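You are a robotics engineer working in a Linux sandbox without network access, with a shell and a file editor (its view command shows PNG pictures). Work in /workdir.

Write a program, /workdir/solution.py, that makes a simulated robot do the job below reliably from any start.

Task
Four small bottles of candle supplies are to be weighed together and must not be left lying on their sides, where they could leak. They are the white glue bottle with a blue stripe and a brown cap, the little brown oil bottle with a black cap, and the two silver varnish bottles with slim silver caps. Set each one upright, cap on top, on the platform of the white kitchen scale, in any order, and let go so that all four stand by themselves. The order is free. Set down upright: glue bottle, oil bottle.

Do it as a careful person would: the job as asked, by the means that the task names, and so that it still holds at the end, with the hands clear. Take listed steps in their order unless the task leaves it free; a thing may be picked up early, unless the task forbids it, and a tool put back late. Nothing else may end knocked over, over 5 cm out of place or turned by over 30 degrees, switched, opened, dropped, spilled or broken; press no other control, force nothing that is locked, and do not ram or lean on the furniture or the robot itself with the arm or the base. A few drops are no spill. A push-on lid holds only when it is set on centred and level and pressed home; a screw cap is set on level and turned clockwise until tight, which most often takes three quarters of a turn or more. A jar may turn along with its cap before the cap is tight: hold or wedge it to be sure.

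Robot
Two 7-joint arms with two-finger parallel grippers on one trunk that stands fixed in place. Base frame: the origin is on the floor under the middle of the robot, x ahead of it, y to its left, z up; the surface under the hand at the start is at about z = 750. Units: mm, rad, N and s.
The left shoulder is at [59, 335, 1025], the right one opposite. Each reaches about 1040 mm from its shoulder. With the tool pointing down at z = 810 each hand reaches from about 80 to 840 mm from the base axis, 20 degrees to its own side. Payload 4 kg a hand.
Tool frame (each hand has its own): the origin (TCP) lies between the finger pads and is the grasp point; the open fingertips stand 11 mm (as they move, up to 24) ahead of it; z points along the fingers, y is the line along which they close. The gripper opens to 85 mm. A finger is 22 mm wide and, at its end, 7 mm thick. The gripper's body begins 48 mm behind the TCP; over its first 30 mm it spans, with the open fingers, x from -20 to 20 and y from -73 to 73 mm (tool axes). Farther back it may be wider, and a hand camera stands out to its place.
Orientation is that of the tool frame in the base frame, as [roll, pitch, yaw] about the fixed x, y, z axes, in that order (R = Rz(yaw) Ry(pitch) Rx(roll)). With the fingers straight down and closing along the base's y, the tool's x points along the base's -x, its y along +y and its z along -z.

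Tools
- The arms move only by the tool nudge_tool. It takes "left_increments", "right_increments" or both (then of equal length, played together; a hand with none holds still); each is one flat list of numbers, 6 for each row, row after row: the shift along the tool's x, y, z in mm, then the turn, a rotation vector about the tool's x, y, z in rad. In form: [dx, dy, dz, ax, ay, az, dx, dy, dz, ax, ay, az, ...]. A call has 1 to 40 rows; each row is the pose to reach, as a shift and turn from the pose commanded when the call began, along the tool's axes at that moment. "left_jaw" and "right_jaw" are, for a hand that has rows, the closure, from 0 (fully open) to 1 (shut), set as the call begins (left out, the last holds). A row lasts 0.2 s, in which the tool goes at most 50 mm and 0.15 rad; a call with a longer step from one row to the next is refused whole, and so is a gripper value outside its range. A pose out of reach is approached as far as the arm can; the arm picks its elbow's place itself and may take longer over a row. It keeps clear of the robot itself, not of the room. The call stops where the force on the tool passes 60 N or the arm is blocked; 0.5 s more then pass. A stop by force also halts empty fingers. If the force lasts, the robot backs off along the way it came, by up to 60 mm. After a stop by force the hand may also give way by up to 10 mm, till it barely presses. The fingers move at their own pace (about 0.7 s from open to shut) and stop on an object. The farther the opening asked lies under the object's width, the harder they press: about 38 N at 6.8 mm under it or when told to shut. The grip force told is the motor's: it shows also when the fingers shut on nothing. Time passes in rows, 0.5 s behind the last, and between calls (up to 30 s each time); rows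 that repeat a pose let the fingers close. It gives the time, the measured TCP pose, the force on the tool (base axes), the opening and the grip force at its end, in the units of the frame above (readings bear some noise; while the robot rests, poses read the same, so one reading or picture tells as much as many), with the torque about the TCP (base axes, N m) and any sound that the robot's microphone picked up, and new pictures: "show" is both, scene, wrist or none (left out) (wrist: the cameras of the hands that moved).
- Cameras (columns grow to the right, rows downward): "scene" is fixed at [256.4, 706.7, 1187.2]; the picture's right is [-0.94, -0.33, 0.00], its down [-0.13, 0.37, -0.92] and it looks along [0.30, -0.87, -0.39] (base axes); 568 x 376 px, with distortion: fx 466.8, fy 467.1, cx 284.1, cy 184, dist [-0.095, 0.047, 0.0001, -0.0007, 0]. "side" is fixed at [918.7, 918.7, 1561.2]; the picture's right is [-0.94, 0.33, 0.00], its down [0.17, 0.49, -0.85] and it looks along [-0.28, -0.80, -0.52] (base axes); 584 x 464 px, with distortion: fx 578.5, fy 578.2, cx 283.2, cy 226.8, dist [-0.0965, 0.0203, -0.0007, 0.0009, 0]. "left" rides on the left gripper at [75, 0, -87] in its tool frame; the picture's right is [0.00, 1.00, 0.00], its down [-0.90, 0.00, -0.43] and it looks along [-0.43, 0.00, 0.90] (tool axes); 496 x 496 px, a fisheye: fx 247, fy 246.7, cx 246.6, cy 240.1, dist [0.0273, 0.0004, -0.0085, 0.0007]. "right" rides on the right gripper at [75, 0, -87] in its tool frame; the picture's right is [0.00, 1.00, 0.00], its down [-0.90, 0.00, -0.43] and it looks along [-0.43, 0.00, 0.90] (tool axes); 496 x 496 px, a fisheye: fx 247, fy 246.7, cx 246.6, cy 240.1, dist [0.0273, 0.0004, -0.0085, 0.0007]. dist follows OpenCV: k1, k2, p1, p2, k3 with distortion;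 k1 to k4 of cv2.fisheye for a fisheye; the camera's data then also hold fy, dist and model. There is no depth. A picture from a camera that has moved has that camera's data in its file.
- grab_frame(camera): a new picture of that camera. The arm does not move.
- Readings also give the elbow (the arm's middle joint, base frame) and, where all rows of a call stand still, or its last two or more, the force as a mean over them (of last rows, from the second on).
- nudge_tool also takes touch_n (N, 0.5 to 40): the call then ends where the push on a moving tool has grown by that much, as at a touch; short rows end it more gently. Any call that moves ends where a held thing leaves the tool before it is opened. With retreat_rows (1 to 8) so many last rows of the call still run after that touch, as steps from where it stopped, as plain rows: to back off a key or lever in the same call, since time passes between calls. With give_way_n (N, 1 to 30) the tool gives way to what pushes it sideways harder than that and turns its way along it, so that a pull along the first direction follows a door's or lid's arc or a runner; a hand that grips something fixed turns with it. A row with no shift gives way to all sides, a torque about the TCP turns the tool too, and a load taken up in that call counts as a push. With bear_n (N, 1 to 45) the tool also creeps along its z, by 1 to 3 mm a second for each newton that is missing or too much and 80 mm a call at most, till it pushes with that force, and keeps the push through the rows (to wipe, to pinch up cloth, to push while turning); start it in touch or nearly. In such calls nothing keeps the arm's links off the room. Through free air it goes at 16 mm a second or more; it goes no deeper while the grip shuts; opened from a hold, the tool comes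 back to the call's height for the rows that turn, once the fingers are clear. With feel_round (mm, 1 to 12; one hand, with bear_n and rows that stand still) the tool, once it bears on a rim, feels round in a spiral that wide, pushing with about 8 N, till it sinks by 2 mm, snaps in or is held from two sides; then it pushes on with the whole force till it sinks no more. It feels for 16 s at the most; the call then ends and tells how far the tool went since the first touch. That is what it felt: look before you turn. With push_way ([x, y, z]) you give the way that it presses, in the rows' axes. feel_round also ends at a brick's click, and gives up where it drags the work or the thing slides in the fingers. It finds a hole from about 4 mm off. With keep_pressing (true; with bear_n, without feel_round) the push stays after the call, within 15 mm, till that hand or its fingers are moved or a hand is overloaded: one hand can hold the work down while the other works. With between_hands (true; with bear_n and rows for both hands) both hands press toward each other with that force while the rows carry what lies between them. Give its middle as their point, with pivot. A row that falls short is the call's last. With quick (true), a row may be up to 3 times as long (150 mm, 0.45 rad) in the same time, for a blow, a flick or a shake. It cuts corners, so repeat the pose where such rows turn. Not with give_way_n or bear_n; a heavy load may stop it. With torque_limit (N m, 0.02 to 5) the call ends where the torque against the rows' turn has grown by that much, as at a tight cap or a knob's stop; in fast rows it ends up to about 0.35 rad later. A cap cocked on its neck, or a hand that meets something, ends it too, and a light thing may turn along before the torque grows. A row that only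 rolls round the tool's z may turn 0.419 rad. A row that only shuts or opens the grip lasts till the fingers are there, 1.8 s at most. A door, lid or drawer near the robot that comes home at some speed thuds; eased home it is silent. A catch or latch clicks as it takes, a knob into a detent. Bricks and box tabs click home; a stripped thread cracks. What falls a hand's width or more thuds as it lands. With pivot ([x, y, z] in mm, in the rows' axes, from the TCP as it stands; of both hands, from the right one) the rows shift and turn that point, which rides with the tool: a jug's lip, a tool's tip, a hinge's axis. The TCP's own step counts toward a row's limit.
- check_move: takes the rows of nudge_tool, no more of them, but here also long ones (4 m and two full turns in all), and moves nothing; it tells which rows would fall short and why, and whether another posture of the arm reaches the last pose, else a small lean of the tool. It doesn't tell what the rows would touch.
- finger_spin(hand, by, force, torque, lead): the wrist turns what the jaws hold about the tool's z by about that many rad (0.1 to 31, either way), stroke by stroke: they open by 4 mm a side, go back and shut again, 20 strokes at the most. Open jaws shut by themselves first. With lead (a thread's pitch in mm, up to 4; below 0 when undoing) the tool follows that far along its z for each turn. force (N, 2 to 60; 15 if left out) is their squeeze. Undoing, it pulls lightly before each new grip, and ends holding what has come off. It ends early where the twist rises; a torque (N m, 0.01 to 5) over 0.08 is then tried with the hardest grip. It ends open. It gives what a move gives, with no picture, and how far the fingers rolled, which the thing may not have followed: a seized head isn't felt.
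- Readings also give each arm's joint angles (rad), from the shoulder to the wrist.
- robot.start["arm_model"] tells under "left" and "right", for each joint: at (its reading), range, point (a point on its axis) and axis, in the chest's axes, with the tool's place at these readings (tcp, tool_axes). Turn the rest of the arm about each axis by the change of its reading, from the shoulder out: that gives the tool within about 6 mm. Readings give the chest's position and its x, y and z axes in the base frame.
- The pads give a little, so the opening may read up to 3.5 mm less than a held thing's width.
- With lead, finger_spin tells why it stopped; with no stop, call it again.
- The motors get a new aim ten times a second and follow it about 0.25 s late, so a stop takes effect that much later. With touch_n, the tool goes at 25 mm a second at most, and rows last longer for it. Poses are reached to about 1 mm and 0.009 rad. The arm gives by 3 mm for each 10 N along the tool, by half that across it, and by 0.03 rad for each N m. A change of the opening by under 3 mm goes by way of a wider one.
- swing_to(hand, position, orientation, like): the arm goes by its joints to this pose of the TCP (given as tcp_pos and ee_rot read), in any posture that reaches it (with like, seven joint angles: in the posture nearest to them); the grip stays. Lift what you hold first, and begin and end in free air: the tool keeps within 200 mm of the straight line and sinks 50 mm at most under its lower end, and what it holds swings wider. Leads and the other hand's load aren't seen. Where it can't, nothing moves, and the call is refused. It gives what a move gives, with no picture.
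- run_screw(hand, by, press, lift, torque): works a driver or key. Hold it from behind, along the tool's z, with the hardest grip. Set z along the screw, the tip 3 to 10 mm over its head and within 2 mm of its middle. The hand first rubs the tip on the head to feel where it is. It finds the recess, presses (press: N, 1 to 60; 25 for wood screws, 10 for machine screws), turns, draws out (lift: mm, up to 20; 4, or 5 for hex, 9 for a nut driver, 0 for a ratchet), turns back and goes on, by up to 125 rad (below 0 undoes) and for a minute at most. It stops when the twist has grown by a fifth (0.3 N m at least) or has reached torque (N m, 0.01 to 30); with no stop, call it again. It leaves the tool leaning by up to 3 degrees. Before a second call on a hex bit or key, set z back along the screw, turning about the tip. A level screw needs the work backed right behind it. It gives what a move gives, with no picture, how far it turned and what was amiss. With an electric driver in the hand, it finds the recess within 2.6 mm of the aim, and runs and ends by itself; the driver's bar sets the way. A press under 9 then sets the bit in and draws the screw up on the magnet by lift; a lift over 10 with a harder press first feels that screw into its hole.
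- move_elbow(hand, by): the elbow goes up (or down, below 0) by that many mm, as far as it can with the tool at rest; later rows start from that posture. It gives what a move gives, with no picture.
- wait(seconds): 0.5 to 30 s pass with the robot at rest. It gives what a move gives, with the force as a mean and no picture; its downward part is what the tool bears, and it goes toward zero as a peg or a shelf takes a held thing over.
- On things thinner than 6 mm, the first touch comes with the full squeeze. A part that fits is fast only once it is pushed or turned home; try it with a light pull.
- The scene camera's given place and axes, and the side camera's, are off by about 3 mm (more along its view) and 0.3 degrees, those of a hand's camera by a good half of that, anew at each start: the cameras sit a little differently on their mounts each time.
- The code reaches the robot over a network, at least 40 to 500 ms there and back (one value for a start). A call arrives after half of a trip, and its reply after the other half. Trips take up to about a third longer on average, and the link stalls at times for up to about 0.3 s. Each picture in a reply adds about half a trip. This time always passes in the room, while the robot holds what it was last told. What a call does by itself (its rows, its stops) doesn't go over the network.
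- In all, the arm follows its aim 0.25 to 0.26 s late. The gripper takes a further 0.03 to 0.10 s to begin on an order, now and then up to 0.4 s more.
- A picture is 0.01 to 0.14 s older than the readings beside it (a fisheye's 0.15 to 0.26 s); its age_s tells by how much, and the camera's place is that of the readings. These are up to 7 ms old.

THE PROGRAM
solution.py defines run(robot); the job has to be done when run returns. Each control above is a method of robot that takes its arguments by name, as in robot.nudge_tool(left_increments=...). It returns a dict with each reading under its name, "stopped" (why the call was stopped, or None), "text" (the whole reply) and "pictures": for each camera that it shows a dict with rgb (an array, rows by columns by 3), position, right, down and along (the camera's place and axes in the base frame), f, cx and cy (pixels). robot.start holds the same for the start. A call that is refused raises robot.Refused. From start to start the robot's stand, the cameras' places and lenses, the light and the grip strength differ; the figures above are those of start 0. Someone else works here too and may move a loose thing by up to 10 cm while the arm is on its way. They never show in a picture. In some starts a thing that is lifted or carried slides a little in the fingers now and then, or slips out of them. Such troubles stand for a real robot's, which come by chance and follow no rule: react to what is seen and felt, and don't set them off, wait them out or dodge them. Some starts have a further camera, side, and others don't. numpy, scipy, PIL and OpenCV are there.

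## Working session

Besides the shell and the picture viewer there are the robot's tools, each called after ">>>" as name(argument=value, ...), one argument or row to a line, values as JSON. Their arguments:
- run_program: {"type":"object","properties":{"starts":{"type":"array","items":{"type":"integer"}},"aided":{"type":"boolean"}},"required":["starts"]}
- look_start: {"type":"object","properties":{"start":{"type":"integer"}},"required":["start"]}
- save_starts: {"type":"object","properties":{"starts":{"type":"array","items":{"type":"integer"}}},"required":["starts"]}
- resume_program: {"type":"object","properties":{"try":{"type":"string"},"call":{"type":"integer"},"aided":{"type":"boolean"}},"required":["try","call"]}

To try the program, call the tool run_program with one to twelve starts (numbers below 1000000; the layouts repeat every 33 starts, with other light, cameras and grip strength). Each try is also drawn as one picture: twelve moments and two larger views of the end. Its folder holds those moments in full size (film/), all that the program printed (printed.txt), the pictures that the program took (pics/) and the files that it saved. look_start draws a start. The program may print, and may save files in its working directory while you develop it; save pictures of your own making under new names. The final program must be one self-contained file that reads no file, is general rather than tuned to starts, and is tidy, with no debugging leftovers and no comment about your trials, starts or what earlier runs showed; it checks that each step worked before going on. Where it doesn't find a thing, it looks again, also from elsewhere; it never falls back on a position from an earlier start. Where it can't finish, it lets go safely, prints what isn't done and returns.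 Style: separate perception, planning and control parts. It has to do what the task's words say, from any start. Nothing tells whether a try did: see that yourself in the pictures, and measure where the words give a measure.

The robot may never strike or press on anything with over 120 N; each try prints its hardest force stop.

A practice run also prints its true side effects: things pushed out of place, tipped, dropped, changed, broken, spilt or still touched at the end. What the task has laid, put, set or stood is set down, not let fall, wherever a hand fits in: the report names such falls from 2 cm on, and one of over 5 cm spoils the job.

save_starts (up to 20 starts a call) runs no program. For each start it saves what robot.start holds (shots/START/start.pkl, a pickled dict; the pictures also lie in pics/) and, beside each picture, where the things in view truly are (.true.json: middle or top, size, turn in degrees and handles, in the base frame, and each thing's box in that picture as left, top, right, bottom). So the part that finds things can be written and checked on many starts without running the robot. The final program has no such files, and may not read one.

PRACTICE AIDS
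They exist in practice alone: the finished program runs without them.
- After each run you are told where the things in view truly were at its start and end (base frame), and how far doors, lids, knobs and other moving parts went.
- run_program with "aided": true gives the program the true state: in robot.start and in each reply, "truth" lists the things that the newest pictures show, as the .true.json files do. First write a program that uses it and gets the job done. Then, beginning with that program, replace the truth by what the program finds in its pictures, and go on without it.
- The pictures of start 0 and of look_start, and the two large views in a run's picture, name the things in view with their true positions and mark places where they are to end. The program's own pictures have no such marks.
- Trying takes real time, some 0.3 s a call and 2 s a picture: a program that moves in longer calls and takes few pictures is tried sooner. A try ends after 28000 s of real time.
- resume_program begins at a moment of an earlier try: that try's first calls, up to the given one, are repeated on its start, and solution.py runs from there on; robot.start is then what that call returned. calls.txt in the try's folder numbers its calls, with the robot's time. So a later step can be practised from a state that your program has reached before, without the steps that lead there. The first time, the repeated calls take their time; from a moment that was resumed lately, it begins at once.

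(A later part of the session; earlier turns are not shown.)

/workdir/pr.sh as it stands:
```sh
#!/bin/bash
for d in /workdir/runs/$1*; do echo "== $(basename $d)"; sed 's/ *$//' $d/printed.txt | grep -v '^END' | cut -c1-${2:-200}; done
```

```bash
cd /workdir; ./pr.sh 012 170 | grep -v 'close \|stood\|held w'
```

```text
== 012_start23
  8 survey t=11 scale [842.  22. 768.] -0.2 [('g', 0.88, 'L', 616, -288), ('o', 0.85, 'L', 549, 27), ('v', 0.55, 'L', 545, -128), ('v', 0.52, 'L', 547, 190)]
  SCRAMBLED oil bottle 661 68 -114 False 750.0 right 15
  SCRAMBLED varnish bottle 808 23 175 False 768.0 right 30
  SCRAMBLED glue bottle 492 110 -107 False 750.0 right 0
  ---- scrambled at call 39
  47 survey t=106 scale [842.  22. 768.] -0.1 [('g', 0.89, 'L', 489, 105), ('o', 0.69, 'L', 658, 64), ('v', 0.67, 'L', 804, 25), ('v', 0.56, 'L', 545, -128)]
  49 grasp varn left lean 45 yaw 174 open 57 put yaw -14 True
  67 grasp varn right lean 45 yaw -89 open 57 put yaw 1 True
  83 grasp oil  right lean 45 yaw -115 open 49 put yaw 13 True
  99 grasp glue right lean 45 yaw -107 open 59 put yaw 18 True
  121 survey t=276 scale [842.  23. 768.] -0.1 [('o', 0.93, 'S', 803, -22), ('g', 0.9, 'S', 802, 63), ('v', 0.67, 'S', 868, -19), ('v', 0.67, 'S', 864, 63)]
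All four bottles stand on the scale.
time 288.3 calls 123 pics 31
== 012_start24
  8 survey t=12 scale [844.  23. 768.] -0.2 [('g', 0.87, 'L', 617, -291), ('o', 0.82, 'L', 550, 29), ('v', 0.6, 'L', 549, 191), ('v', 0.54, 'L', 546, -127)]
  SCRAMBLED varnish bottle 821 25 -142 False 768.0 right 30
  SCRAMBLED varnish bottle 449 -70 92 False 750.0 right 0
  SCRAMBLED oil bottle 446 130 42 False 750.0 left 0
  ---- scrambled at call 44
  52 survey t=122 scale [843.  23. 768.] -0.2 [('g', 0.86, 'L', 617, -290), ('o', 0.85, 'L', 451, 130), ('v', 0.63, 'L', 816, 27), ('v', 0.53, 'L', 447, -68)]
  54 grasp varn right lean 45 yaw -143 open 57 put yaw 11 True
  72 grasp glue right lean 35 yaw -45 open 59 put yaw 1 True
  89 grasp varn left lean 45 yaw 92 open 57 put yaw -15 True
Looking again, since the varnish bottle sits too far askew in the hand.
  110 survey t=266 scale [843.  25. 768.] -0.3 [('g', 0.96, 'S', 863, 64), ('o', 0.87, 'L', 451, 131), ('v', 0.76, 'S', 865, -20), ('v', 0.58, 'L', 628, 21)]
  112 grasp varn left lean 45 yaw 90 open 57 put yaw -15 True
  128 grasp oil  left lean 45 yaw 42 open 49 put yaw -10 True
  150 survey t=357 scale [843.  22. 768.] -0.3 [('g', 0.92, 'S', 863, 64), ('o', 0.91, 'S', 806, 66), ('v', 0.77, 'S', 808, -17), ('v', 0.75, 'S', 865, -20)]
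All four bottles stand on the scale.
time 372.1 calls 152 pics 37
== 012_start25
  8 survey t=12 scale [844.  22. 768.] -0.1 [('g', 0.87, 'L', 617, -290), ('o', 0.83, 'L', 550, 27), ('v', 0.59, 'L', 550, 192), ('v', 0.54, 'L', 547, -129)]
  SCRAMBLED varnish bottle 613 348 -106 True 750.0 right 45
  SCRAMBLED varnish bottle 660 -149 -45 False 750.0 right 15
  ---- scrambled at call 29
  37 survey t=100 scale [844.  22. 768.] -0.1 [('g', 0.87, 'L', 617, -291), ('o', 0.84, 'L', 550, 27), ('v', 0.67, 'L', 660, -151), ('v', 0.6, 'S', 611, 349)]
  39 grasp glue right lean 35 yaw -44 open 59 put yaw 11 True
  55 grasp varn right lean -15 yaw -45 open 57 put yaw -90 False
  65 grasp oil  right lean 45 yaw -82 open 49 put yaw 16 True
  82 grasp varn left lean 45 yaw 11 open 57 put yaw -15 True
  104 survey t=276 scale [844.  22. 768.] -0.2 [('o', 0.97, 'S', 870, 63), ('g', 0.85, 'S', 866, -22), ('v', 0.7, 'S', 813, -23), ('v', 0.54, 'L', 629, -93)]
  106 grasp varn right lean 45 yaw -94 open 57 put yaw 18 True
  128 survey t=343 scale [844.  22. 768.] -0.2 [('o', 0.98, 'S', 871, 63), ('v', 0.85, 'S', 808, 62), ('g', 0.84, 'S', 866, -22), ('v', 0.69, 'S', 813, -23)]
All four bottles stand on the scale.
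time 356.6 calls 130 pics 35
== 012_start26
  8 survey t=11 scale [844.  26. 768.] 0.3 [('g', 0.88, 'L', 619, -286), ('o', 0.83, 'L', 550, 29), ('v', 0.59, 'L', 547, -126), ('v', 0.58, 'L', 548, 190)]
   CHECK 10 right hand would fall short: row 8, 9, 10, 11, 12 (row 8: joint 7 at its end (1 is at the shoulder); short by 4.0 mm and 2.094 rad; another posture of the arm
  SCRAMBLED glue bottle 449 -324 -92 False 750.0 right 0
  SCRAMBLED varnish bottle 831 60 130 False 768.0 left 30
  SCRAMBLED oil bottle 502 -131 152 True 750.0 right 45
  ---- scrambled at call 43
  51 survey t=121 scale [843.  24. 768.] -0.5 [('g', 0.86, 'L', 450, -323), ('o', 0.68, 'S', 501, -130), ('v', 0.61, 'L', 547, -126), ('v', 0.6, 'L', 830, 58)]
  53 grasp varn left lean 40 yaw 131 open 57 put yaw -14 True
  71 grasp glue right lean 35 yaw -93 open 59 put yaw 16 True
  87 grasp oil  right lean 45 yaw 15 open 49 put yaw 13 True
Looking again, since the right hand fell short by 50 mm and 0.05 rad.
  99 survey t=240 scale [843.  24. 768.] -0.1 [('g', 0.96, 'S', 866, 64), ('v', 0.75, 'S', 870, -18), ('o', 0.67, 'S', 501, -130), ('v', 0.55, 'L', 547, -126)]
  101 grasp oil  right lean 40 yaw -15 open 49 put yaw 13 True
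  117 grasp varn right lean 45 yaw -90 open 57 put yaw 18 True
  139 survey t=336 scale [844.  25. 768.] 0.1 [('g', 0.99, 'S', 866, 65), ('o', 0.93, 'S', 804, -17), ('v', 0.78, 'S', 806, 68), ('v', 0.75, 'S', 870, -18)]
All four bottles stand on the scale.
time 349.0 calls 141 pics 36
```

```bash
cd /workdir && ls && cat dev/build.sh && wc -l dev/p*.py && cat dev/p1_models.py dev/p2_percept.py
```

```text
dev
pics
pr.sh
runs
shots
solution.py
start0
summ.py
#!/bin/bash
cd /workdir/dev; cat p[0-9]_*.py "$@" > ../solution.py; python -c "import ast;ast.parse(open('/workdir/solution.py').read())" && wc -l ../solution.py
  266 dev/p1_models.py
  172 dev/p2_percept.py
  234 dev/p3_find.py
  211 dev/p4_plan.py
   85 dev/p5_control.py
  244 dev/p6_task.py
 1212 total
"""Stand four small bottles upright on the platform of a kitchen scale.

A lying bottle is gripped with the hand leaning over its cap, so that a quarter turn about the
fingers' closing line stands it up with the hand leaning the other way. The free hand's camera
watches from the side while the bottle is set down.

Parts: models (sizes of things), perception, planning, control and the task.
Units: mm, rad, N. Places are in the robot's base frame unless a name says otherwise.
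"""
from dataclasses import dataclass, replace
from functools import lru_cache
from itertools import islice, product

import cv2
import numpy as np
from scipy.spatial.transform import Rotation

# ======================================================================================
# Models
# ======================================================================================

UP = np.array([0.0, 0.0, 1.0])
DEG = np.pi / 180
TABLE_Z = 750.0
SIDE = {"right": -1, "left": 1}
OTHER = {"right": "left", "left": "right"}


def unit(v):
    return v / (np.linalg.norm(v, axis=-1, keepdims=True) + 1e-12)


def level(angle):
    """The level unit vector(s) at this angle from the base's x."""
    angle = np.asarray(angle, float)
    return np.stack([np.cos(angle), np.sin(angle), np.zeros_like(angle)], -1)


def lean_axis(lean):
    """The way a held bottle points in the tool's frame; at a lean above 0 its cap is toward the wrist."""
    return -level(lean)[..., [0, 2, 1]]


def wrapped(angle, around=0.0):
    return (angle - around + np.pi) % (2 * np.pi) - np.pi + around


@dataclass(frozen=True)
class Band:
    """A stretch of a bottle and the range of its colour, against the picture's usual colour."""
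    heights: tuple
    brightness: tuple
    redness: tuple
    blueness: tuple


@dataclass(frozen=True)
class Kind:
    """A sort of bottle, as a body of revolution; heights are measured from its foot."""
    name: str
    count: int
    profile: tuple      # (height, radius) along the outline
    walls: tuple        # (from, to): stretches of the outline that show as clean edges
    rings: tuple        # (height, radius, facing): -1 foot's rim, 1 top's rim, 0 painted line
    bands: tuple
    grip_height: float  # where the middle of the pads holds it best

    def radius_at(self, height):
        return np.interp(height, *zip(*self.profile))

    def width_at(self, height):
        """The fingers' opening on the bottle, with the pads' middle at this height."""
        return 2 * self.radius_at(height + np.linspace(-10, 10, 9)).max()

    @property
    def radius(self):
        return max(r for _, r in self.profile)

    @property
    def length(self):
        return self.profile[-1][0]


SILVER = ((-0.7, 0.4), (-0.03, 0.1), (-0.06, 0.04))
GLUE = Kind("glue bottle", 1,
            profile=((0, 15.5), (2, 16.4), (40, 16.4), (43, 14.8), (83, 14.4), (85, 13)),
            walls=((3, 39), (46, 81)),
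            rings=((0, 15.5, -1), (18, 16.4, 0), (43, 15.2, 0), (84.5, 13.8, 1)),
            bands=(Band((4, 15), (-1.1, 0.0), (-0.2, 0.08), (0.2, 1.1)),
                   Band((22, 38), (-0.4, 0.6), (-0.05, 0.2), (-0.12, 0.1)),
                   Band((49, 79), (-1.1, -0.3), (0.07, 0.3), (-0.3, -0.1))),
            grip_height=32)
OIL = Kind("oil bottle", 1,
           profile=((0, 10.5), (2, 11.7), (38, 11.7), (46, 7), (49.5, 7), (50, 10.1), (64, 10.1), (64.5, 8.3),
                    (73, 8.2)),
           walls=((3, 37), (39, 45), (52, 62), (66, 71)),
           rings=((0, 10.8, -1), (35, 11.7, 0), (73, 8, 1)),
           bands=(Band((13, 32), (-1.4, 0.6), (-0.05, 0.3), (-0.25, 0.05)),
                  Band((37, 45), (-1.6, 0.0), (0.0, 0.3), (-0.25, 0.02)),
                  Band((52, 71), (-1.6, -0.6), (-0.05, 0.12), (-0.07, 0.05))),
           grip_height=27)
VARNISH = Kind("varnish bottle", 2,
               profile=((0, 13), (4, 15.3), (32, 15.3), (37, 13.4), (41, 9), (78, 8.3), (79, 7.8)),
               walls=((5, 31), (33.5, 40), (44, 76)),
               rings=((0.5, 13.8, -1), (41.5, 8.8, 0), (79, 8, 1)),
               bands=(Band((6, 16), *SILVER), Band((18, 29), *SILVER), Band((46, 75), *SILVER)),
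               grip_height=26)
KINDS = (GLUE, OIL, VARNISH)
BOTTLE_COUNT = sum(kind.count for kind in KINDS)


@dataclass
class Bottle:
    kind: Kind
    foot: np.ndarray
    axis: np.ndarray    # unit vector from foot to cap
    score: float = 0.0

    def at(self, height):
        return self.foot + height * self.axis

    @property
    def middle(self):
        return self.at(self.kind.length / 2)

    @property
    def tilt(self):
        return np.arccos(np.clip(self.axis[2], -1, 1))

    @property
    def standing(self):
        return self.tilt < 30 * DEG

    @property
    def lean(self):
        """Of a bottle given in the tool's frame."""
        return np.arctan2(-self.axis[2], -self.axis[0])

    def surface(self):
        """Points all over the bottle's surface."""
        heights = np.linspace(0, self.kind.length, 12)
        across = unit(np.cross(self.axis, UP if abs(self.axis[2]) < 0.9 else level(0)))
        turn = np.linspace(0, 2 * np.pi, 12, endpoint=False)[:, None]
        ring = np.cos(turn) * across + np.sin(turn) * np.cross(self.axis, across)
        return (self.at(heights[:, None, None]) + self.kind.radius_at(heights)[:, None, None] * ring).reshape(-1, 3)


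@dataclass
class Scale:
    """The scale, by the middle of its platform; its own x points from the display to the back."""
    centre: np.ndarray
    yaw: float
    THICKNESS = 18.0
    BODY = ((-130, 85), (-82, 82))
    PLATFORM = ((-70, 70), (-73, 73))
    DISPLAY = ((-117, -93), (-29.5, 29.5))
    BUTTON = (-104.5, -54.5)
    BUTTON_RADIUS = 9.0

    def point(self, x, y, z=0.0):
        return self.centre + x * level(self.yaw) + y * level(self.yaw + np.pi / 2) + z * UP

    def beyond(self, points, box):
        """How far points lie outside a rectangle of the scale's face (below 0 inside it)."""
        offset = points - self.centre
        x, y = offset @ level(self.yaw), offset @ level(self.yaw + np.pi / 2)
        (x0, x1), (y0, y1) = box
        return np.maximum(np.maximum(x0 - x, x - x1), np.maximum(y0 - y, y - y1))

    def carries(self, bottle):
        """Whether the bottle stands with its whole foot on the platform."""
        return bottle.standing and self.beyond(bottle.foot, self.PLATFORM) < -bottle.kind.radius


@dataclass(frozen=True)
class Pose:
    """A tool pose: from fingers down with the camera toward -x, it is rolled, pitched and yawed.

    A pitch above 0 puts the camera under the hand. The yaw counts whole turns, as the wrist does.
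    """
    at: np.ndarray
    yaw: float
    pitch: float
    roll: float = 0.0

    @property
    def axes(self):
        turn = Rotation.from_euler("ZYX", [self.yaw, -self.pitch, self.roll])
        return turn.as_matrix() * [-1, 1, -1]

    @staticmethod
    def from_axes(at, axes, near_yaw):
        yaw, pitch, roll = Rotation.from_matrix(axes * [-1, 1, -1]).as_euler("ZYX")
        return Pose(np.array(at, float), wrapped(yaw, near_yaw), -pitch, roll)

    def shifted(self, by):
        return replace(self, at=self.at + by)

    def toward(self, other, share):
        mine, its = (np.array([*p.at, p.yaw, p.pitch, p.roll]) for p in (self, other))
        mixed = mine + share * (its - mine)
        return Pose(mixed[:3], *mixed[3:])

    def gap(self, other):
        """Distance and angle to another pose."""
        turn = np.linalg.norm([other.yaw - self.yaw, other.pitch - self.pitch, other.roll - self.roll])
        return np.linalg.norm(other.at - self.at), turn

    def place(self, points):
        return self.at + points @ self.axes.T

    def carry(self, held):
        """The bottle in the base frame, given in the tool's frame."""
        return replace(held, foot=self.place(held.foot), axis=self.axes @ held.axis)

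    def take(self, bottle):
        """The bottle in the tool's frame."""
        return replace(bottle, foot=(bottle.foot - self.at) @ self.axes, axis=bottle.axis @ self.axes)


SHOULDER = np.array([59.0, 335.0, 1025.0])  # the left one
UPPER_ARM, FOREARM, WRIST_TO_TCP = 420.8, 314.4, 309.5
FULL_OPENING = 85.0
PAD_HALF_WIDTH = 11.0
CAMERA_IN_TOOL, CAMERA_AXIS = np.array([75.0, 0.0, -87.0]), np.array([-0.43, 0.0, 0.90])


def fingertip(opening):
    """How far the fingertips stand ahead of the TCP; they swing on 57 mm links."""
    return min(24.0, np.sqrt(57.0 ** 2 - (opening / 2 - 5) ** 2) - 32.0)


def hand_parts(opening):
    """The hand as a list of eight-cornered blocks in the tool's frame."""
    def block(near, far):
        return np.array([(x, y, z) for xs, ys, z in (near, far) for x in xs for y in ys], float)

    half, tip = opening / 2, fingertip(opening)
    pad, link = (-PAD_HALF_WIDTH, PAD_HALF_WIDTH), (-14, 14)
    finger = [block((pad, (half, half + 7), tip), (pad, (half, half + 13), tip - 8)),
              block((pad, (half, half + 13), tip - 8), (pad, (half, half + 14), tip - 38)),
              block((link, (half + 2, half + 24), tip - 38), (link, (half + 4, half + 33), tip - 48)),
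              block(((-19.5, 19.5), (half + 1, half + 15), tip - 38), ((-19.5, 19.5), (4, 20), -88)),
              block((link, (half + 14, half + 33), tip - 48), (link, (50, 70), -88))]
    body = [block(((-15, 15), (-22, 22), -48), ((-20, 20), (-42, 42), -85)),
            block(((-20, 20), (-42, 42), -85), ((-37, 37), (-37, 37), -105)),
            block(((-37, 37), (-37, 37), -105), ((-42, 42), (-42, 42), -200)),
            block(((-42, 42), (-42, 42), -200), ((-45, 45), (-45, 45), -340)),
            block(((-54, -30), (-18, 18), -85), ((-54, -30), (-18, 18), -120)),
            block(((35, 80), (-48, 48), -140), ((35, 80), (-48, 48), -170))]
    camera = np.array([(x, y, z) for x, z in ((62, -95), (88, -84), (70, -116), (98, -105)) for y in (-15, 15)], float)
    return finger + [part * [1, -1, 1] for part in finger] + body + [camera]


def block_points(corners, steps):
    """A lattice of points through an eight-cornered block."""
    t = np.linspace(0, 1, steps)
    mix = np.stack([1 - t, t], -1)
    return np.einsum("ia,jb,kc,abcd->ijkd", mix, mix, mix, corners.reshape(2, 2, 2, 3)).reshape(-1, 3)


@lru_cache(maxsize=None)
def hand_points(opening):
    return np.vstack([block_points(part, 4) for part in hand_parts(opening)])


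# ======================================================================================
# Perception
# ======================================================================================

FINE, COARSE = 0, 1
EDGE = 0.025   # edge strength above which a place is no plain surface
BELIEVED = 0.3  # score from which a bottle counts as seen
SIGHT = 480.0  # beyond this distance a hand's camera shows too little of a bottle


def lookup(image, pixels):
    """Bilinear samples of an image at pixel places of any shape; zero outside it."""
    flat = pixels.reshape(-1, 2).astype(np.float32)
    padded = np.pad(flat, ((0, -len(flat) % 1024), (0, 0))).reshape(-1, 1024, 2)
    values = cv2.remap(image, padded, None, cv2.INTER_LINEAR)
    return values.reshape(padded.shape[0] * 1024, -1)[:len(flat)].reshape(*pixels.shape[:-1], -1)


def blurred(image, sigma):
    return cv2.GaussianBlur(image, (0, 0), sigma)


class View:
    """A picture from a hand's fisheye camera, prepared for comparing models with it."""

    def __init__(self, picture, hands):
        """hands: the (pose, opening) of every hand that may be in the picture."""
        self.picture = picture
        self.position = np.asarray(picture["position"], np.float32)
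        self.axes = np.array([picture["right"], picture["down"], picture["along"]], np.float32)
        rgb = picture["rgb"].astype(np.float32)
        red, green, blue = cv2.split(np.log(blurred(rgb, 0.7) + 12))
        # brightness, redness and blueness: logarithms, so exposure and colour cast only add to them
        self.colour = cv2.merge([(red + green + blue) / 3, red - green, blue - (red + green) / 2])
        self.strength, self.edges = self._edge_fields()
        self.clear_to = self._hidden_from(hands)
        self.colour -= np.median(self.colour[self.clear_to >= SIGHT], 0)

    def _edge_fields(self):
        """Edge strength, and fine and coarse fields of edge direction (as doubled angles)."""
        colour = self.colour.copy()
        colour[..., 1:] = 2.5 * blurred(colour[..., 1:], 0.8)
        dx, dy = (cv2.Sobel(colour, cv2.CV_32F, *order, scale=1 / 8) for order in ((1, 0), (0, 1)))
        xx, yy, xy = (dx * dx).sum(-1), (dy * dy).sum(-1), (dx * dy).sum(-1)
        energy = xx + yy
        field = cv2.merge([xx - yy, 2 * xy]) / (0.6 * energy + 0.4 * blurred(energy, 2.5) + 0.03 ** 2)[..., None]
        return np.sqrt(energy), (blurred(field, 0.6), 1.3 * blurred(field, 2.2))

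    def _hidden_from(self, hands):
        """For each pixel, the distance from which on a hand hides what is there."""
        rows, columns = self.strength.shape
        v, u = np.mgrid[:rows, :columns]
        off_centre = np.hypot(u - self.picture["cx"], v - self.picture["cy"])
        clear_to = np.where(off_centre < 1.07 * self.picture["f"], SIGHT, 0).astype(np.float32)
        for pose, opening in hands:
            for part in hand_parts(opening):
                points = pose.place(block_points(part, 3))
                offset = points - self.position
                ahead = unit(offset) @ self.axes[2] > 0.25
                distance = np.linalg.norm(offset.mean(0))
                if ahead.sum() >= 3 and distance > 30:
                    mask = np.zeros((rows, columns), np.uint8)
                    cv2.fillConvexPoly(mask, cv2.convexHull(self.project(points[ahead]).round().astype(np.int32)), 1)
                    clear_to[mask > 0] = np.minimum(clear_to[mask > 0], distance - 5)
        return cv2.erode(clear_to, np.ones((7, 7), np.uint8), borderValue=0)

    def project(self, points):
        local = ((points - self.position) @ self.axes.T).astype(np.float32)
        x, y, z = local[..., 0], local[..., 1], local[..., 2]
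        off_axis = np.hypot(x, y) + 1e-6
        angle = np.arctan2(off_axis, z)
        k, square = [float(c) for c in self.picture["dist"]], angle * angle
        spread = angle * (1 + square * (k[0] + square * (k[1] + square * (k[2] + square * k[3])))) / off_axis
        p = self.picture
        return np.stack([p["f"] * x * spread + p["cx"], p["fy"] * y * spread + p["cy"]], -1)

    def sees(self, points, pixels=None):
        pixels = self.project(points) if pixels is None else pixels
        return lookup(self.clear_to, pixels)[..., 0] > np.linalg.norm(points - self.position, axis=-1)

    def sample(self, image, points):
        return lookup(image, self.project(points))

    def edge_support(self, points, tangents, grain):
        """How well the picture shows edges at these points along these tangents, and which it sees."""
        pixels = self.project(points)
        step = self.project(points + tangents) - pixels
        du, dv = step[..., 0], step[..., 1]
        field = lookup(self.edges[grain], pixels)
        support = (field[..., 0] * (dv * dv - du * du) - field[..., 1] * 2 * du * dv) / (du * du + dv * dv + 1e-6)
        seen = self.sees(points, pixels)
        return support * seen, seen


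def facing_axes(view, feet, axes):
    """The camera's height along each bottle, its distance from the axis, and two axes across it."""
    to_camera = view.position - feet
    along = (to_camera * axes).sum(-1, keepdims=True)
    across = to_camera - along * axes
    near = unit(across)
    return along, np.linalg.norm(across, axis=-1, keepdims=True), near, np.cross(axes, near)


def outline_support(view, kind, feet, axes, grain):
    """Edge support at points round a bottle's outline, for many poses at once.

    Also tells which points are seen, and where the outline's parts begin: two sides, then the rings.
    """
    feet, axes = feet.astype(np.float32), axes.astype(np.float32)
    along, distance, near, aside = facing_axes(view, feet, axes)
    spacing = 4.0 if grain == FINE else 8.0
    heights = np.concatenate([np.linspace(a, b, max(2, round((b - a) / spacing))) for a, b in kind.walls])
    radii = kind.radius_at(heights)
    slopes = kind.radius_at(heights + 0.5) - kind.radius_at(heights - 0.5)
    grazing = np.arccos(np.clip((radii + slopes * (along - heights)) / distance, -0.95, 0.95))
    # columns: height, radius, angle round the axis, and the tangent's axial, radial and circling parts
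    parts = [(heights, radii, side * grazing, 1.0, slopes, 0.0) for side in (-1, 1)]
    arc = np.linspace(-0.9, 0.9, 5 if grain == FINE else 3)
    for height, radius, facing in kind.rings:
        parts.append((height, radius, arc + np.pi * (facing * (along - height) > 0), 0.0, 0.0, 1.0))
    height, radius, angle, axial, radial, circling = (
        np.concatenate(column, 1, dtype=np.float32)[..., None]
        for column in zip(*(np.broadcast_arrays(*part) for part in parts)))
    cos, sin, axes = np.cos(angle), np.sin(angle), axes[:, None]
    outward = cos * near[:, None] + sin * aside[:, None]
    onward = cos * aside[:, None] - sin * near[:, None]
    points = feet[:, None] + height * axes + radius * outward
    support, seen = view.edge_support(points, axial * axes + radial * outward + circling * onward, grain)
    return support, seen, np.cumsum([0] + [part[2].shape[1] for part in parts[:-1]])


def outline_score(view, kind, feet, axes, grain):
    """Mean edge support over what the view sees of the outline; less where it sees little of it."""
    support, seen, _ = outline_support(view, kind, feet, axes, grain)
    return support.mean(1) / np.maximum(seen.mean(1), 0.7)


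def colour_match(view, bottle):
    """1 where the bottle's bands have their colours, falling to 0 where they haven't."""
    _, _, near, aside = facing_axes(view, bottle.foot, bottle.axis)
    turn = np.linspace(-0.8, 0.8, 5)[:, None]
    misfits = []
    for band in bottle.kind.bands:
        heights = np.linspace(*band.heights, 4)[:, None, None]
        points = bottle.at(heights) + bottle.kind.radius_at(heights) * (np.cos(turn) * near + np.sin(turn) * aside)
        colours = view.sample(view.colour, points)[view.sees(points)]
        if len(colours) >= 5:
            low, high = np.transpose([band.brightness, band.redness, band.blueness])
            colour = np.median(colours, 0)
            misfits.append(np.abs(colour - np.clip(colour, low, high)) @ [2.5, 8.0, 6.0])
    return float(np.exp(-np.sum(misfits))) if len(misfits) >= 2 else 0.0


def evidence(view, bottle):
    """How surely a view shows this bottle: by its whole outline, its weakest part and its colours."""
    support, seen, starts = outline_support(view, bottle.kind, bottle.foot[None], bottle.axis[None], FINE)
    parts = np.add.reduceat(support[0], starts) / np.maximum(np.add.reduceat(seen[0], starts), 1)
    weakest = min(parts[0], parts[1], parts[2:].mean())
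    return float((support.mean() / max(seen.mean(), 0.7) + weakest) / 2 * colour_match(view, bottle))


def climb(score, start, spread, count=300, rounds=7):
    """Maximise score(guesses, grain) by sampling ever closer round the best guesses so far."""
    random = np.random.default_rng(0)
    best, spread = np.atleast_2d(np.asarray(start, float)), np.asarray(spread, float)
    for turn in range(rounds):
        parents = best[random.integers(len(best), size=count)]
        guesses = np.vstack([best, parents + random.normal(size=parents.shape) * spread * 0.6 ** turn])
        scores = score(guesses, COARSE if turn < 2 else FINE)
        order = np.argsort(-scores)[:max(2, 16 - 3 * turn)]
        best = guesses[order]
    return best[0], float(scores[order[0]])
```

```bash
cd /workdir && cat dev/p3_find.py
```

```text
def lattice(xs, ys, z, origin=(0.0, 0.0), yaw=0.0):
    """A level grid of points."""
    return np.array([*origin[:2], z]) + xs[:, None, None] * level(yaw) + ys[:, None] * level(yaw + np.pi / 2)


def disc(radius):
    return cv2.getStructuringElement(cv2.MORPH_ELLIPSE, (2 * round(radius) + 1,) * 2)


def scale_face_match(view, yaw):
    """The place where the scale's front part, turned by yaw, best matches the view, and how well."""
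    xs, ys = np.arange(-127.0, -72, 2), np.arange(-76.0, 77, 2)
    face, flat = lattice(xs, ys, 0.0), Scale(np.zeros(3), 0.0)
    button = np.linalg.norm(face[..., :2] - Scale.BUTTON, axis=-1) < Scale.BUTTON_RADIUS
    inside_display = flat.beyond(face, Scale.DISPLAY)
    template = blurred(-(button + 0.15 * (inside_display < 0) + 0.2 * (inside_display < -5)).astype(np.float32), 1.0)
    span = np.arange(-400.0, 400, 2)
    grid = lattice(span, span, TABLE_Z + Scale.THICKNESS, view.position, yaw)
    match = cv2.matchTemplate(view.sample(view.colour[..., 0], grid), template, cv2.TM_CCOEFF_NORMED)
    whole = cv2.erode(view.sees(grid).astype(np.uint8), np.ones(template.shape, np.uint8), anchor=(0, 0))
    match *= whole[:match.shape[0], :match.shape[1]]
    corner = np.unravel_index(np.argmax(match), match.shape)
    return float(match[corner]), Scale(grid[corner] - xs[0] * level(yaw) - ys[0] * level(yaw + np.pi / 2), yaw)


def fit_scale(views, scale):
    """Settle the scale's place on the edges of its display, its button and its front."""
    (near, far), (right, left) = Scale.DISPLAY
    (front, _), (_, side) = Scale.BODY
    lines = [((x, right + 3), (x, left - 3)) for x in (near, far)] + [((front, 15 - side), (front, side - 15))]
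    lines += [((near + 3, y), (far - 3, y)) for y in (right, left)]
    turn = np.linspace(0, 2 * np.pi, 12, endpoint=False)
    points = np.vstack([np.linspace(*line, 12) for line in lines] + [Scale.BUTTON + Scale.BUTTON_RADIUS * level(turn)[:, :2]])
    tangents = np.vstack([np.tile(unit(np.subtract(b, a)), (12, 1)) for a, b in lines] + [level(turn + np.pi / 2)[:, :2]])

    def score(guesses, grain):
        axes = np.stack([level(guesses[:, 2]), level(guesses[:, 2] + np.pi / 2)], 1)
        display = np.column_stack([guesses[:, :2], np.full(len(guesses), scale.centre[2])])
        placed = display[:, None] + (points - [far, 0]) @ axes
        return np.mean([view.edge_support(placed, tangents @ axes, grain)[0].mean(1) for view in views], 0)

    (x, y, yaw), _ = climb(score, [*scale.point(far, 0)[:2], scale.yaw], [1.5, 1.5, 0.05])
    return Scale(np.array([x, y, scale.centre[2]]) - far * level(yaw), yaw)


def find_scale(views):
    """The scale, or None."""
    matches = [scale_face_match(view, yaw) for view in views for yaw in np.arange(-48, 49, 8) * DEG]
    score, scale = max(matches, key=lambda match: match[0])
    return fit_scale(views, scale) if score > 0.74 else None


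class Ground:
    """What a look over the table tells of it: where it is bare, and how high things may stand."""
    CELL = 2.5
    XS, YS = np.arange(150, 1100, CELL), np.arange(-750, 750, CELL)
    TABLE_THINGS, BENCH_THINGS = 30.0, 110.0

    def __init__(self, views):
        self.cells = lattice(self.XS, self.YS, TABLE_Z)
        self.eyes = [view.position for view in views]
        self.bare = np.any([self._bare_in(view) for view in views], 0)
        table = np.zeros(self.bare.shape, np.uint8)
        if self.bare.any():
            cv2.fillConvexPoly(table, cv2.convexHull(cv2.findNonZero(self.bare.astype(np.uint8))), 1)
        self.off_table = self.CELL * cv2.distanceTransform(1 - table, cv2.DIST_L2, 3)
        self.bench = self.off_table * (self.XS[:, None] > np.average(self.XS, weights=table.sum(1) + 1e-9))
        self.cluttered = cv2.erode((table & ~self.bare).astype(np.uint8), disc(1)) > 0

    def _bare_in(self, view):
        """The large smooth regions that are as bright as the largest."""
        smooth = (view.sample(view.strength, self.cells)[..., 0] < EDGE) & view.sees(self.cells)
        _, labels = cv2.connectedComponents(smooth.astype(np.uint8), connectivity=4)
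        sizes = np.bincount(labels[smooth], minlength=labels.max() + 1)
        brightness = np.bincount(labels.ravel(), view.sample(view.colour, self.cells)[..., 0].ravel()) / (sizes + 1e-6)
        return ((sizes * self.CELL ** 2 > 15000) & (abs(brightness - brightness[sizes.argmax()]) < 0.15))[labels]

    def index(self, points):
        cell = np.round((points[..., :2] - [self.XS[0], self.YS[0]]) / self.CELL).astype(int)
        return np.clip(cell[..., 0], 0, len(self.XS) - 1), np.clip(cell[..., 1], 0, len(self.YS) - 1)

    def footprint(self, points, margin):
        mask = np.zeros(self.bare.shape, np.uint8)
        mask[self.index(points)] = 1
        cv2.fillConvexPoly(mask, cv2.convexHull(cv2.findNonZero(mask)), 1)
        return cv2.dilate(mask, disc(margin / self.CELL)) > 0

    def explain(self, bottle):
        """Take a bottle that has been found, and the table that it hid, out of the clutter."""
        eye = min(self.eyes, key=lambda eye: np.linalg.norm(eye - bottle.middle))
        rays = bottle.surface() - eye
        self.cluttered &= ~self.footprint(eye + rays * (TABLE_Z - eye[2]) / rays[:, 2:], 7.5)

    def heights(self, scale, bottles):
        """A map of the height that is safe to pass, with these bottles in their places."""
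        off_scale = scale.beyond(self.cells, Scale.BODY)
        bench = np.minimum(3.0 * (self.bench - 5), Scale.THICKNESS + 2.0 * np.maximum(off_scale - 15, 0))
        rise = np.maximum(np.clip(bench, 0, self.BENCH_THINGS), self.TABLE_THINGS * self.cluttered)
        near_button = np.linalg.norm((self.cells - scale.point(*Scale.BUTTON))[..., :2], axis=-1) < 20
        heights = np.where(off_scale < 3, scale.centre[2] + 4.0 * near_button, TABLE_Z + rise)
        for bottle in bottles:
            points = bottle.surface()
            heights = np.maximum(heights, self.footprint(points, 5.0) * points[:, 2].max())
        return heights


def resting(kind, guesses, standing, surface):
    """Feet and axes of a bottle that rests on a surface, for guesses (x, y of its middle, heading)."""
    axes = np.tile(UP, (len(guesses), 1)) if standing else level(guesses[:, 2])
    height = surface + (kind.length / 2 if standing else kind.radius)
    return np.column_stack([guesses[:, :2], np.full(len(guesses), height)]) - kind.length / 2 * axes, axes


def settle_bottle(views, kind, guess, standing, surface):
    """The resting bottle near a guess, with its score.

    Each view is fitted by itself, as the cameras differ by some mm; the nearer ones count more.
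    """
    def bottle_at(place):
        feet, axes = resting(kind, np.array([place], float), standing, surface)
        return Bottle(kind, feet[0], axes[0])

    fits, weights = [[*guess, 0.0]], [1e-3]
    for view in views:
        seen = view.sees(bottle_at(guess).surface()).mean()
        if seen > 0.6:
            place, _ = climb(lambda guesses, grain: outline_score(
                view, kind, *resting(kind, guesses, standing, surface), grain), guess, [3.0, 3.0, 0.12], count=120)
            fits.append([*place, evidence(view, bottle_at(place))])
            weights.append((300 * seen / np.linalg.norm(bottle_at(place).middle - view.position)) ** 3)
    fits = np.array(fits)
    place = np.average(fits[:, :3], 0, weights * np.maximum(fits[:, 3], 0.01) ** 2)
    agrees = np.linalg.norm(fits[:, :2] - place[:2], axis=1) < 9
    return replace(bottle_at(place), score=float(np.average(fits[:, 3] * agrees, 0, weights)))


def busy_places(views, places):
    """Those places of a lattice where every view that sees them shows some thing."""
    busy, seen = np.ones(places.shape[:2], bool), np.zeros(places.shape[:2], bool)
    for view in views:
        edges = (view.sample(cv2.dilate(view.strength, disc(2)), places) > EDGE).astype(np.uint8)
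        sees = view.sees(places)
        busy &= (cv2.morphologyEx(edges, cv2.MORPH_CLOSE, disc(4)) > 0) | ~sees
        seen |= sees
    return busy & seen


def bottle_candidates(views, kind, standing, surface, region):
    """Likely poses of a bottle on a surface; region(places) tells where its middle may be."""
    height = surface + (kind.length / 2 if standing else kind.radius)
    places = lattice(Ground.XS[::2], Ground.YS[::2], height)
    places = places[busy_places(views, places) & region(places)]
    if not len(places):
        return []
    headings = [0.0] if standing else np.arange(0, 360, 15) * DEG
    guesses = np.array([(x, y, heading) for x, y, _ in places for heading in headings])
    scores = np.zeros(len(guesses))
    for view in views:
        in_view = np.flatnonzero(view.sees(places).repeat(len(headings)))
        for first in range(0, len(in_view), 1000):
            part = in_view[first:first + 1000]
            score = outline_score(view, kind, *resting(kind, guesses[part], standing, surface), COARSE)
            scores[part] = np.maximum(scores[part], score)
    found = []
    while len(found) < 6 + len(places) // 250 and scores.max() > 0.2:
        guess = guesses[scores.argmax()]
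        found.append(settle_bottle(views, kind, guess, standing, surface))
        alike = (np.linalg.norm(guesses[:, :2] - guess[:2], axis=1) < 14) & (np.cos(guesses[:, 2] - guess[2]) > 0.7)
        scores[alike] = 0
    return [bottle for bottle in found if bottle.score > BELIEVED]


def overlap(one, other):
    heights = np.linspace(0.15, 0.85, 8)[:, None]
    mine, its = (bottle.at(heights * bottle.kind.length) for bottle in (one, other))
    return np.linalg.norm((mine[:, None] - its)[..., :2], axis=-1).min() < 16


def best_set(candidates, chosen):
    """Add to the chosen the best candidates that don't overlap, no more of a kind than there are."""
    chosen = list(chosen)
    for bottle in sorted(candidates, key=lambda bottle: -bottle.score):
        is_spare = sum(other.kind is bottle.kind for other in chosen) >= bottle.kind.count
        if not is_spare and not any(overlap(bottle, other) for other in chosen):
            chosen.append(bottle)
    return chosen


def find_bottles(views, ground, scale):
    """The bottles on the table and the scale; if some are amiss, also those on the bench close by."""
    def on_scale(places):
        return scale.beyond(places, Scale.BODY) < 0

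    def on_table(places):
        return ground.off_table[ground.index(places)] == 0

    def on_bench(places):
        is_near = on_table(places - [60, 0, 0]) | (scale.beyond(places, Scale.BODY) < 80)
        return is_near & ~on_table(places) & ~on_scale(places)

    def candidates(surface, region):
        return [bottle for kind, standing in product(KINDS, (False, True))
                for bottle in bottle_candidates(views, kind, standing, surface, region)]

    bottles = best_set(candidates(scale.centre[2], on_scale) + candidates(TABLE_Z, on_table), [])
    if len(bottles) < BOTTLE_COUNT:
        bottles = best_set([bottle for bottle in candidates(TABLE_Z, on_bench) if bottle.score > 1.3 * BELIEVED], bottles)
    return bottles


def find_held(view, pose, expected):
    """How the bottle sits in the hand, in the tool's frame; it can slide and turn between the pads."""
    kind, pads = expected.kind, np.array([0.0, 0.0, 12.0])

    def in_tool(guesses):
        height, across, lean = guesses.T
        return pads - height[:, None] * lean_axis(lean) + across[:, None] * lean_axis(lean + np.pi / 2), lean_axis(lean)

    from_foot = pads - expected.foot
    usual = np.array([from_foot @ expected.axis, -from_foot @ lean_axis(expected.lean + np.pi / 2), expected.lean])

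    def score(guesses, grain):
        feet, axes = in_tool(guesses)
        change = (((guesses - usual) / [35, 15, 35 * DEG]) ** 2).sum(1)
        return outline_score(view, kind, pose.place(feet), axes @ pose.axes.T, grain) - 0.2 * change / (2 + change)

    guesses = np.array(list(product(np.arange(8, kind.length, 4), np.arange(-12, 13, 4),
                                    expected.lean + np.arange(-60, 61, 6) * DEG)))
    starts = [usual, guesses[np.argsort(-score(guesses, COARSE))[:12]]]
    best, support = max((climb(score, start, [3, 2, 4 * DEG]) for start in starts), key=lambda fit: fit[1])
    feet, axes = in_tool(best[None])
    return Bottle(kind, feet[0], axes[0], support)
```

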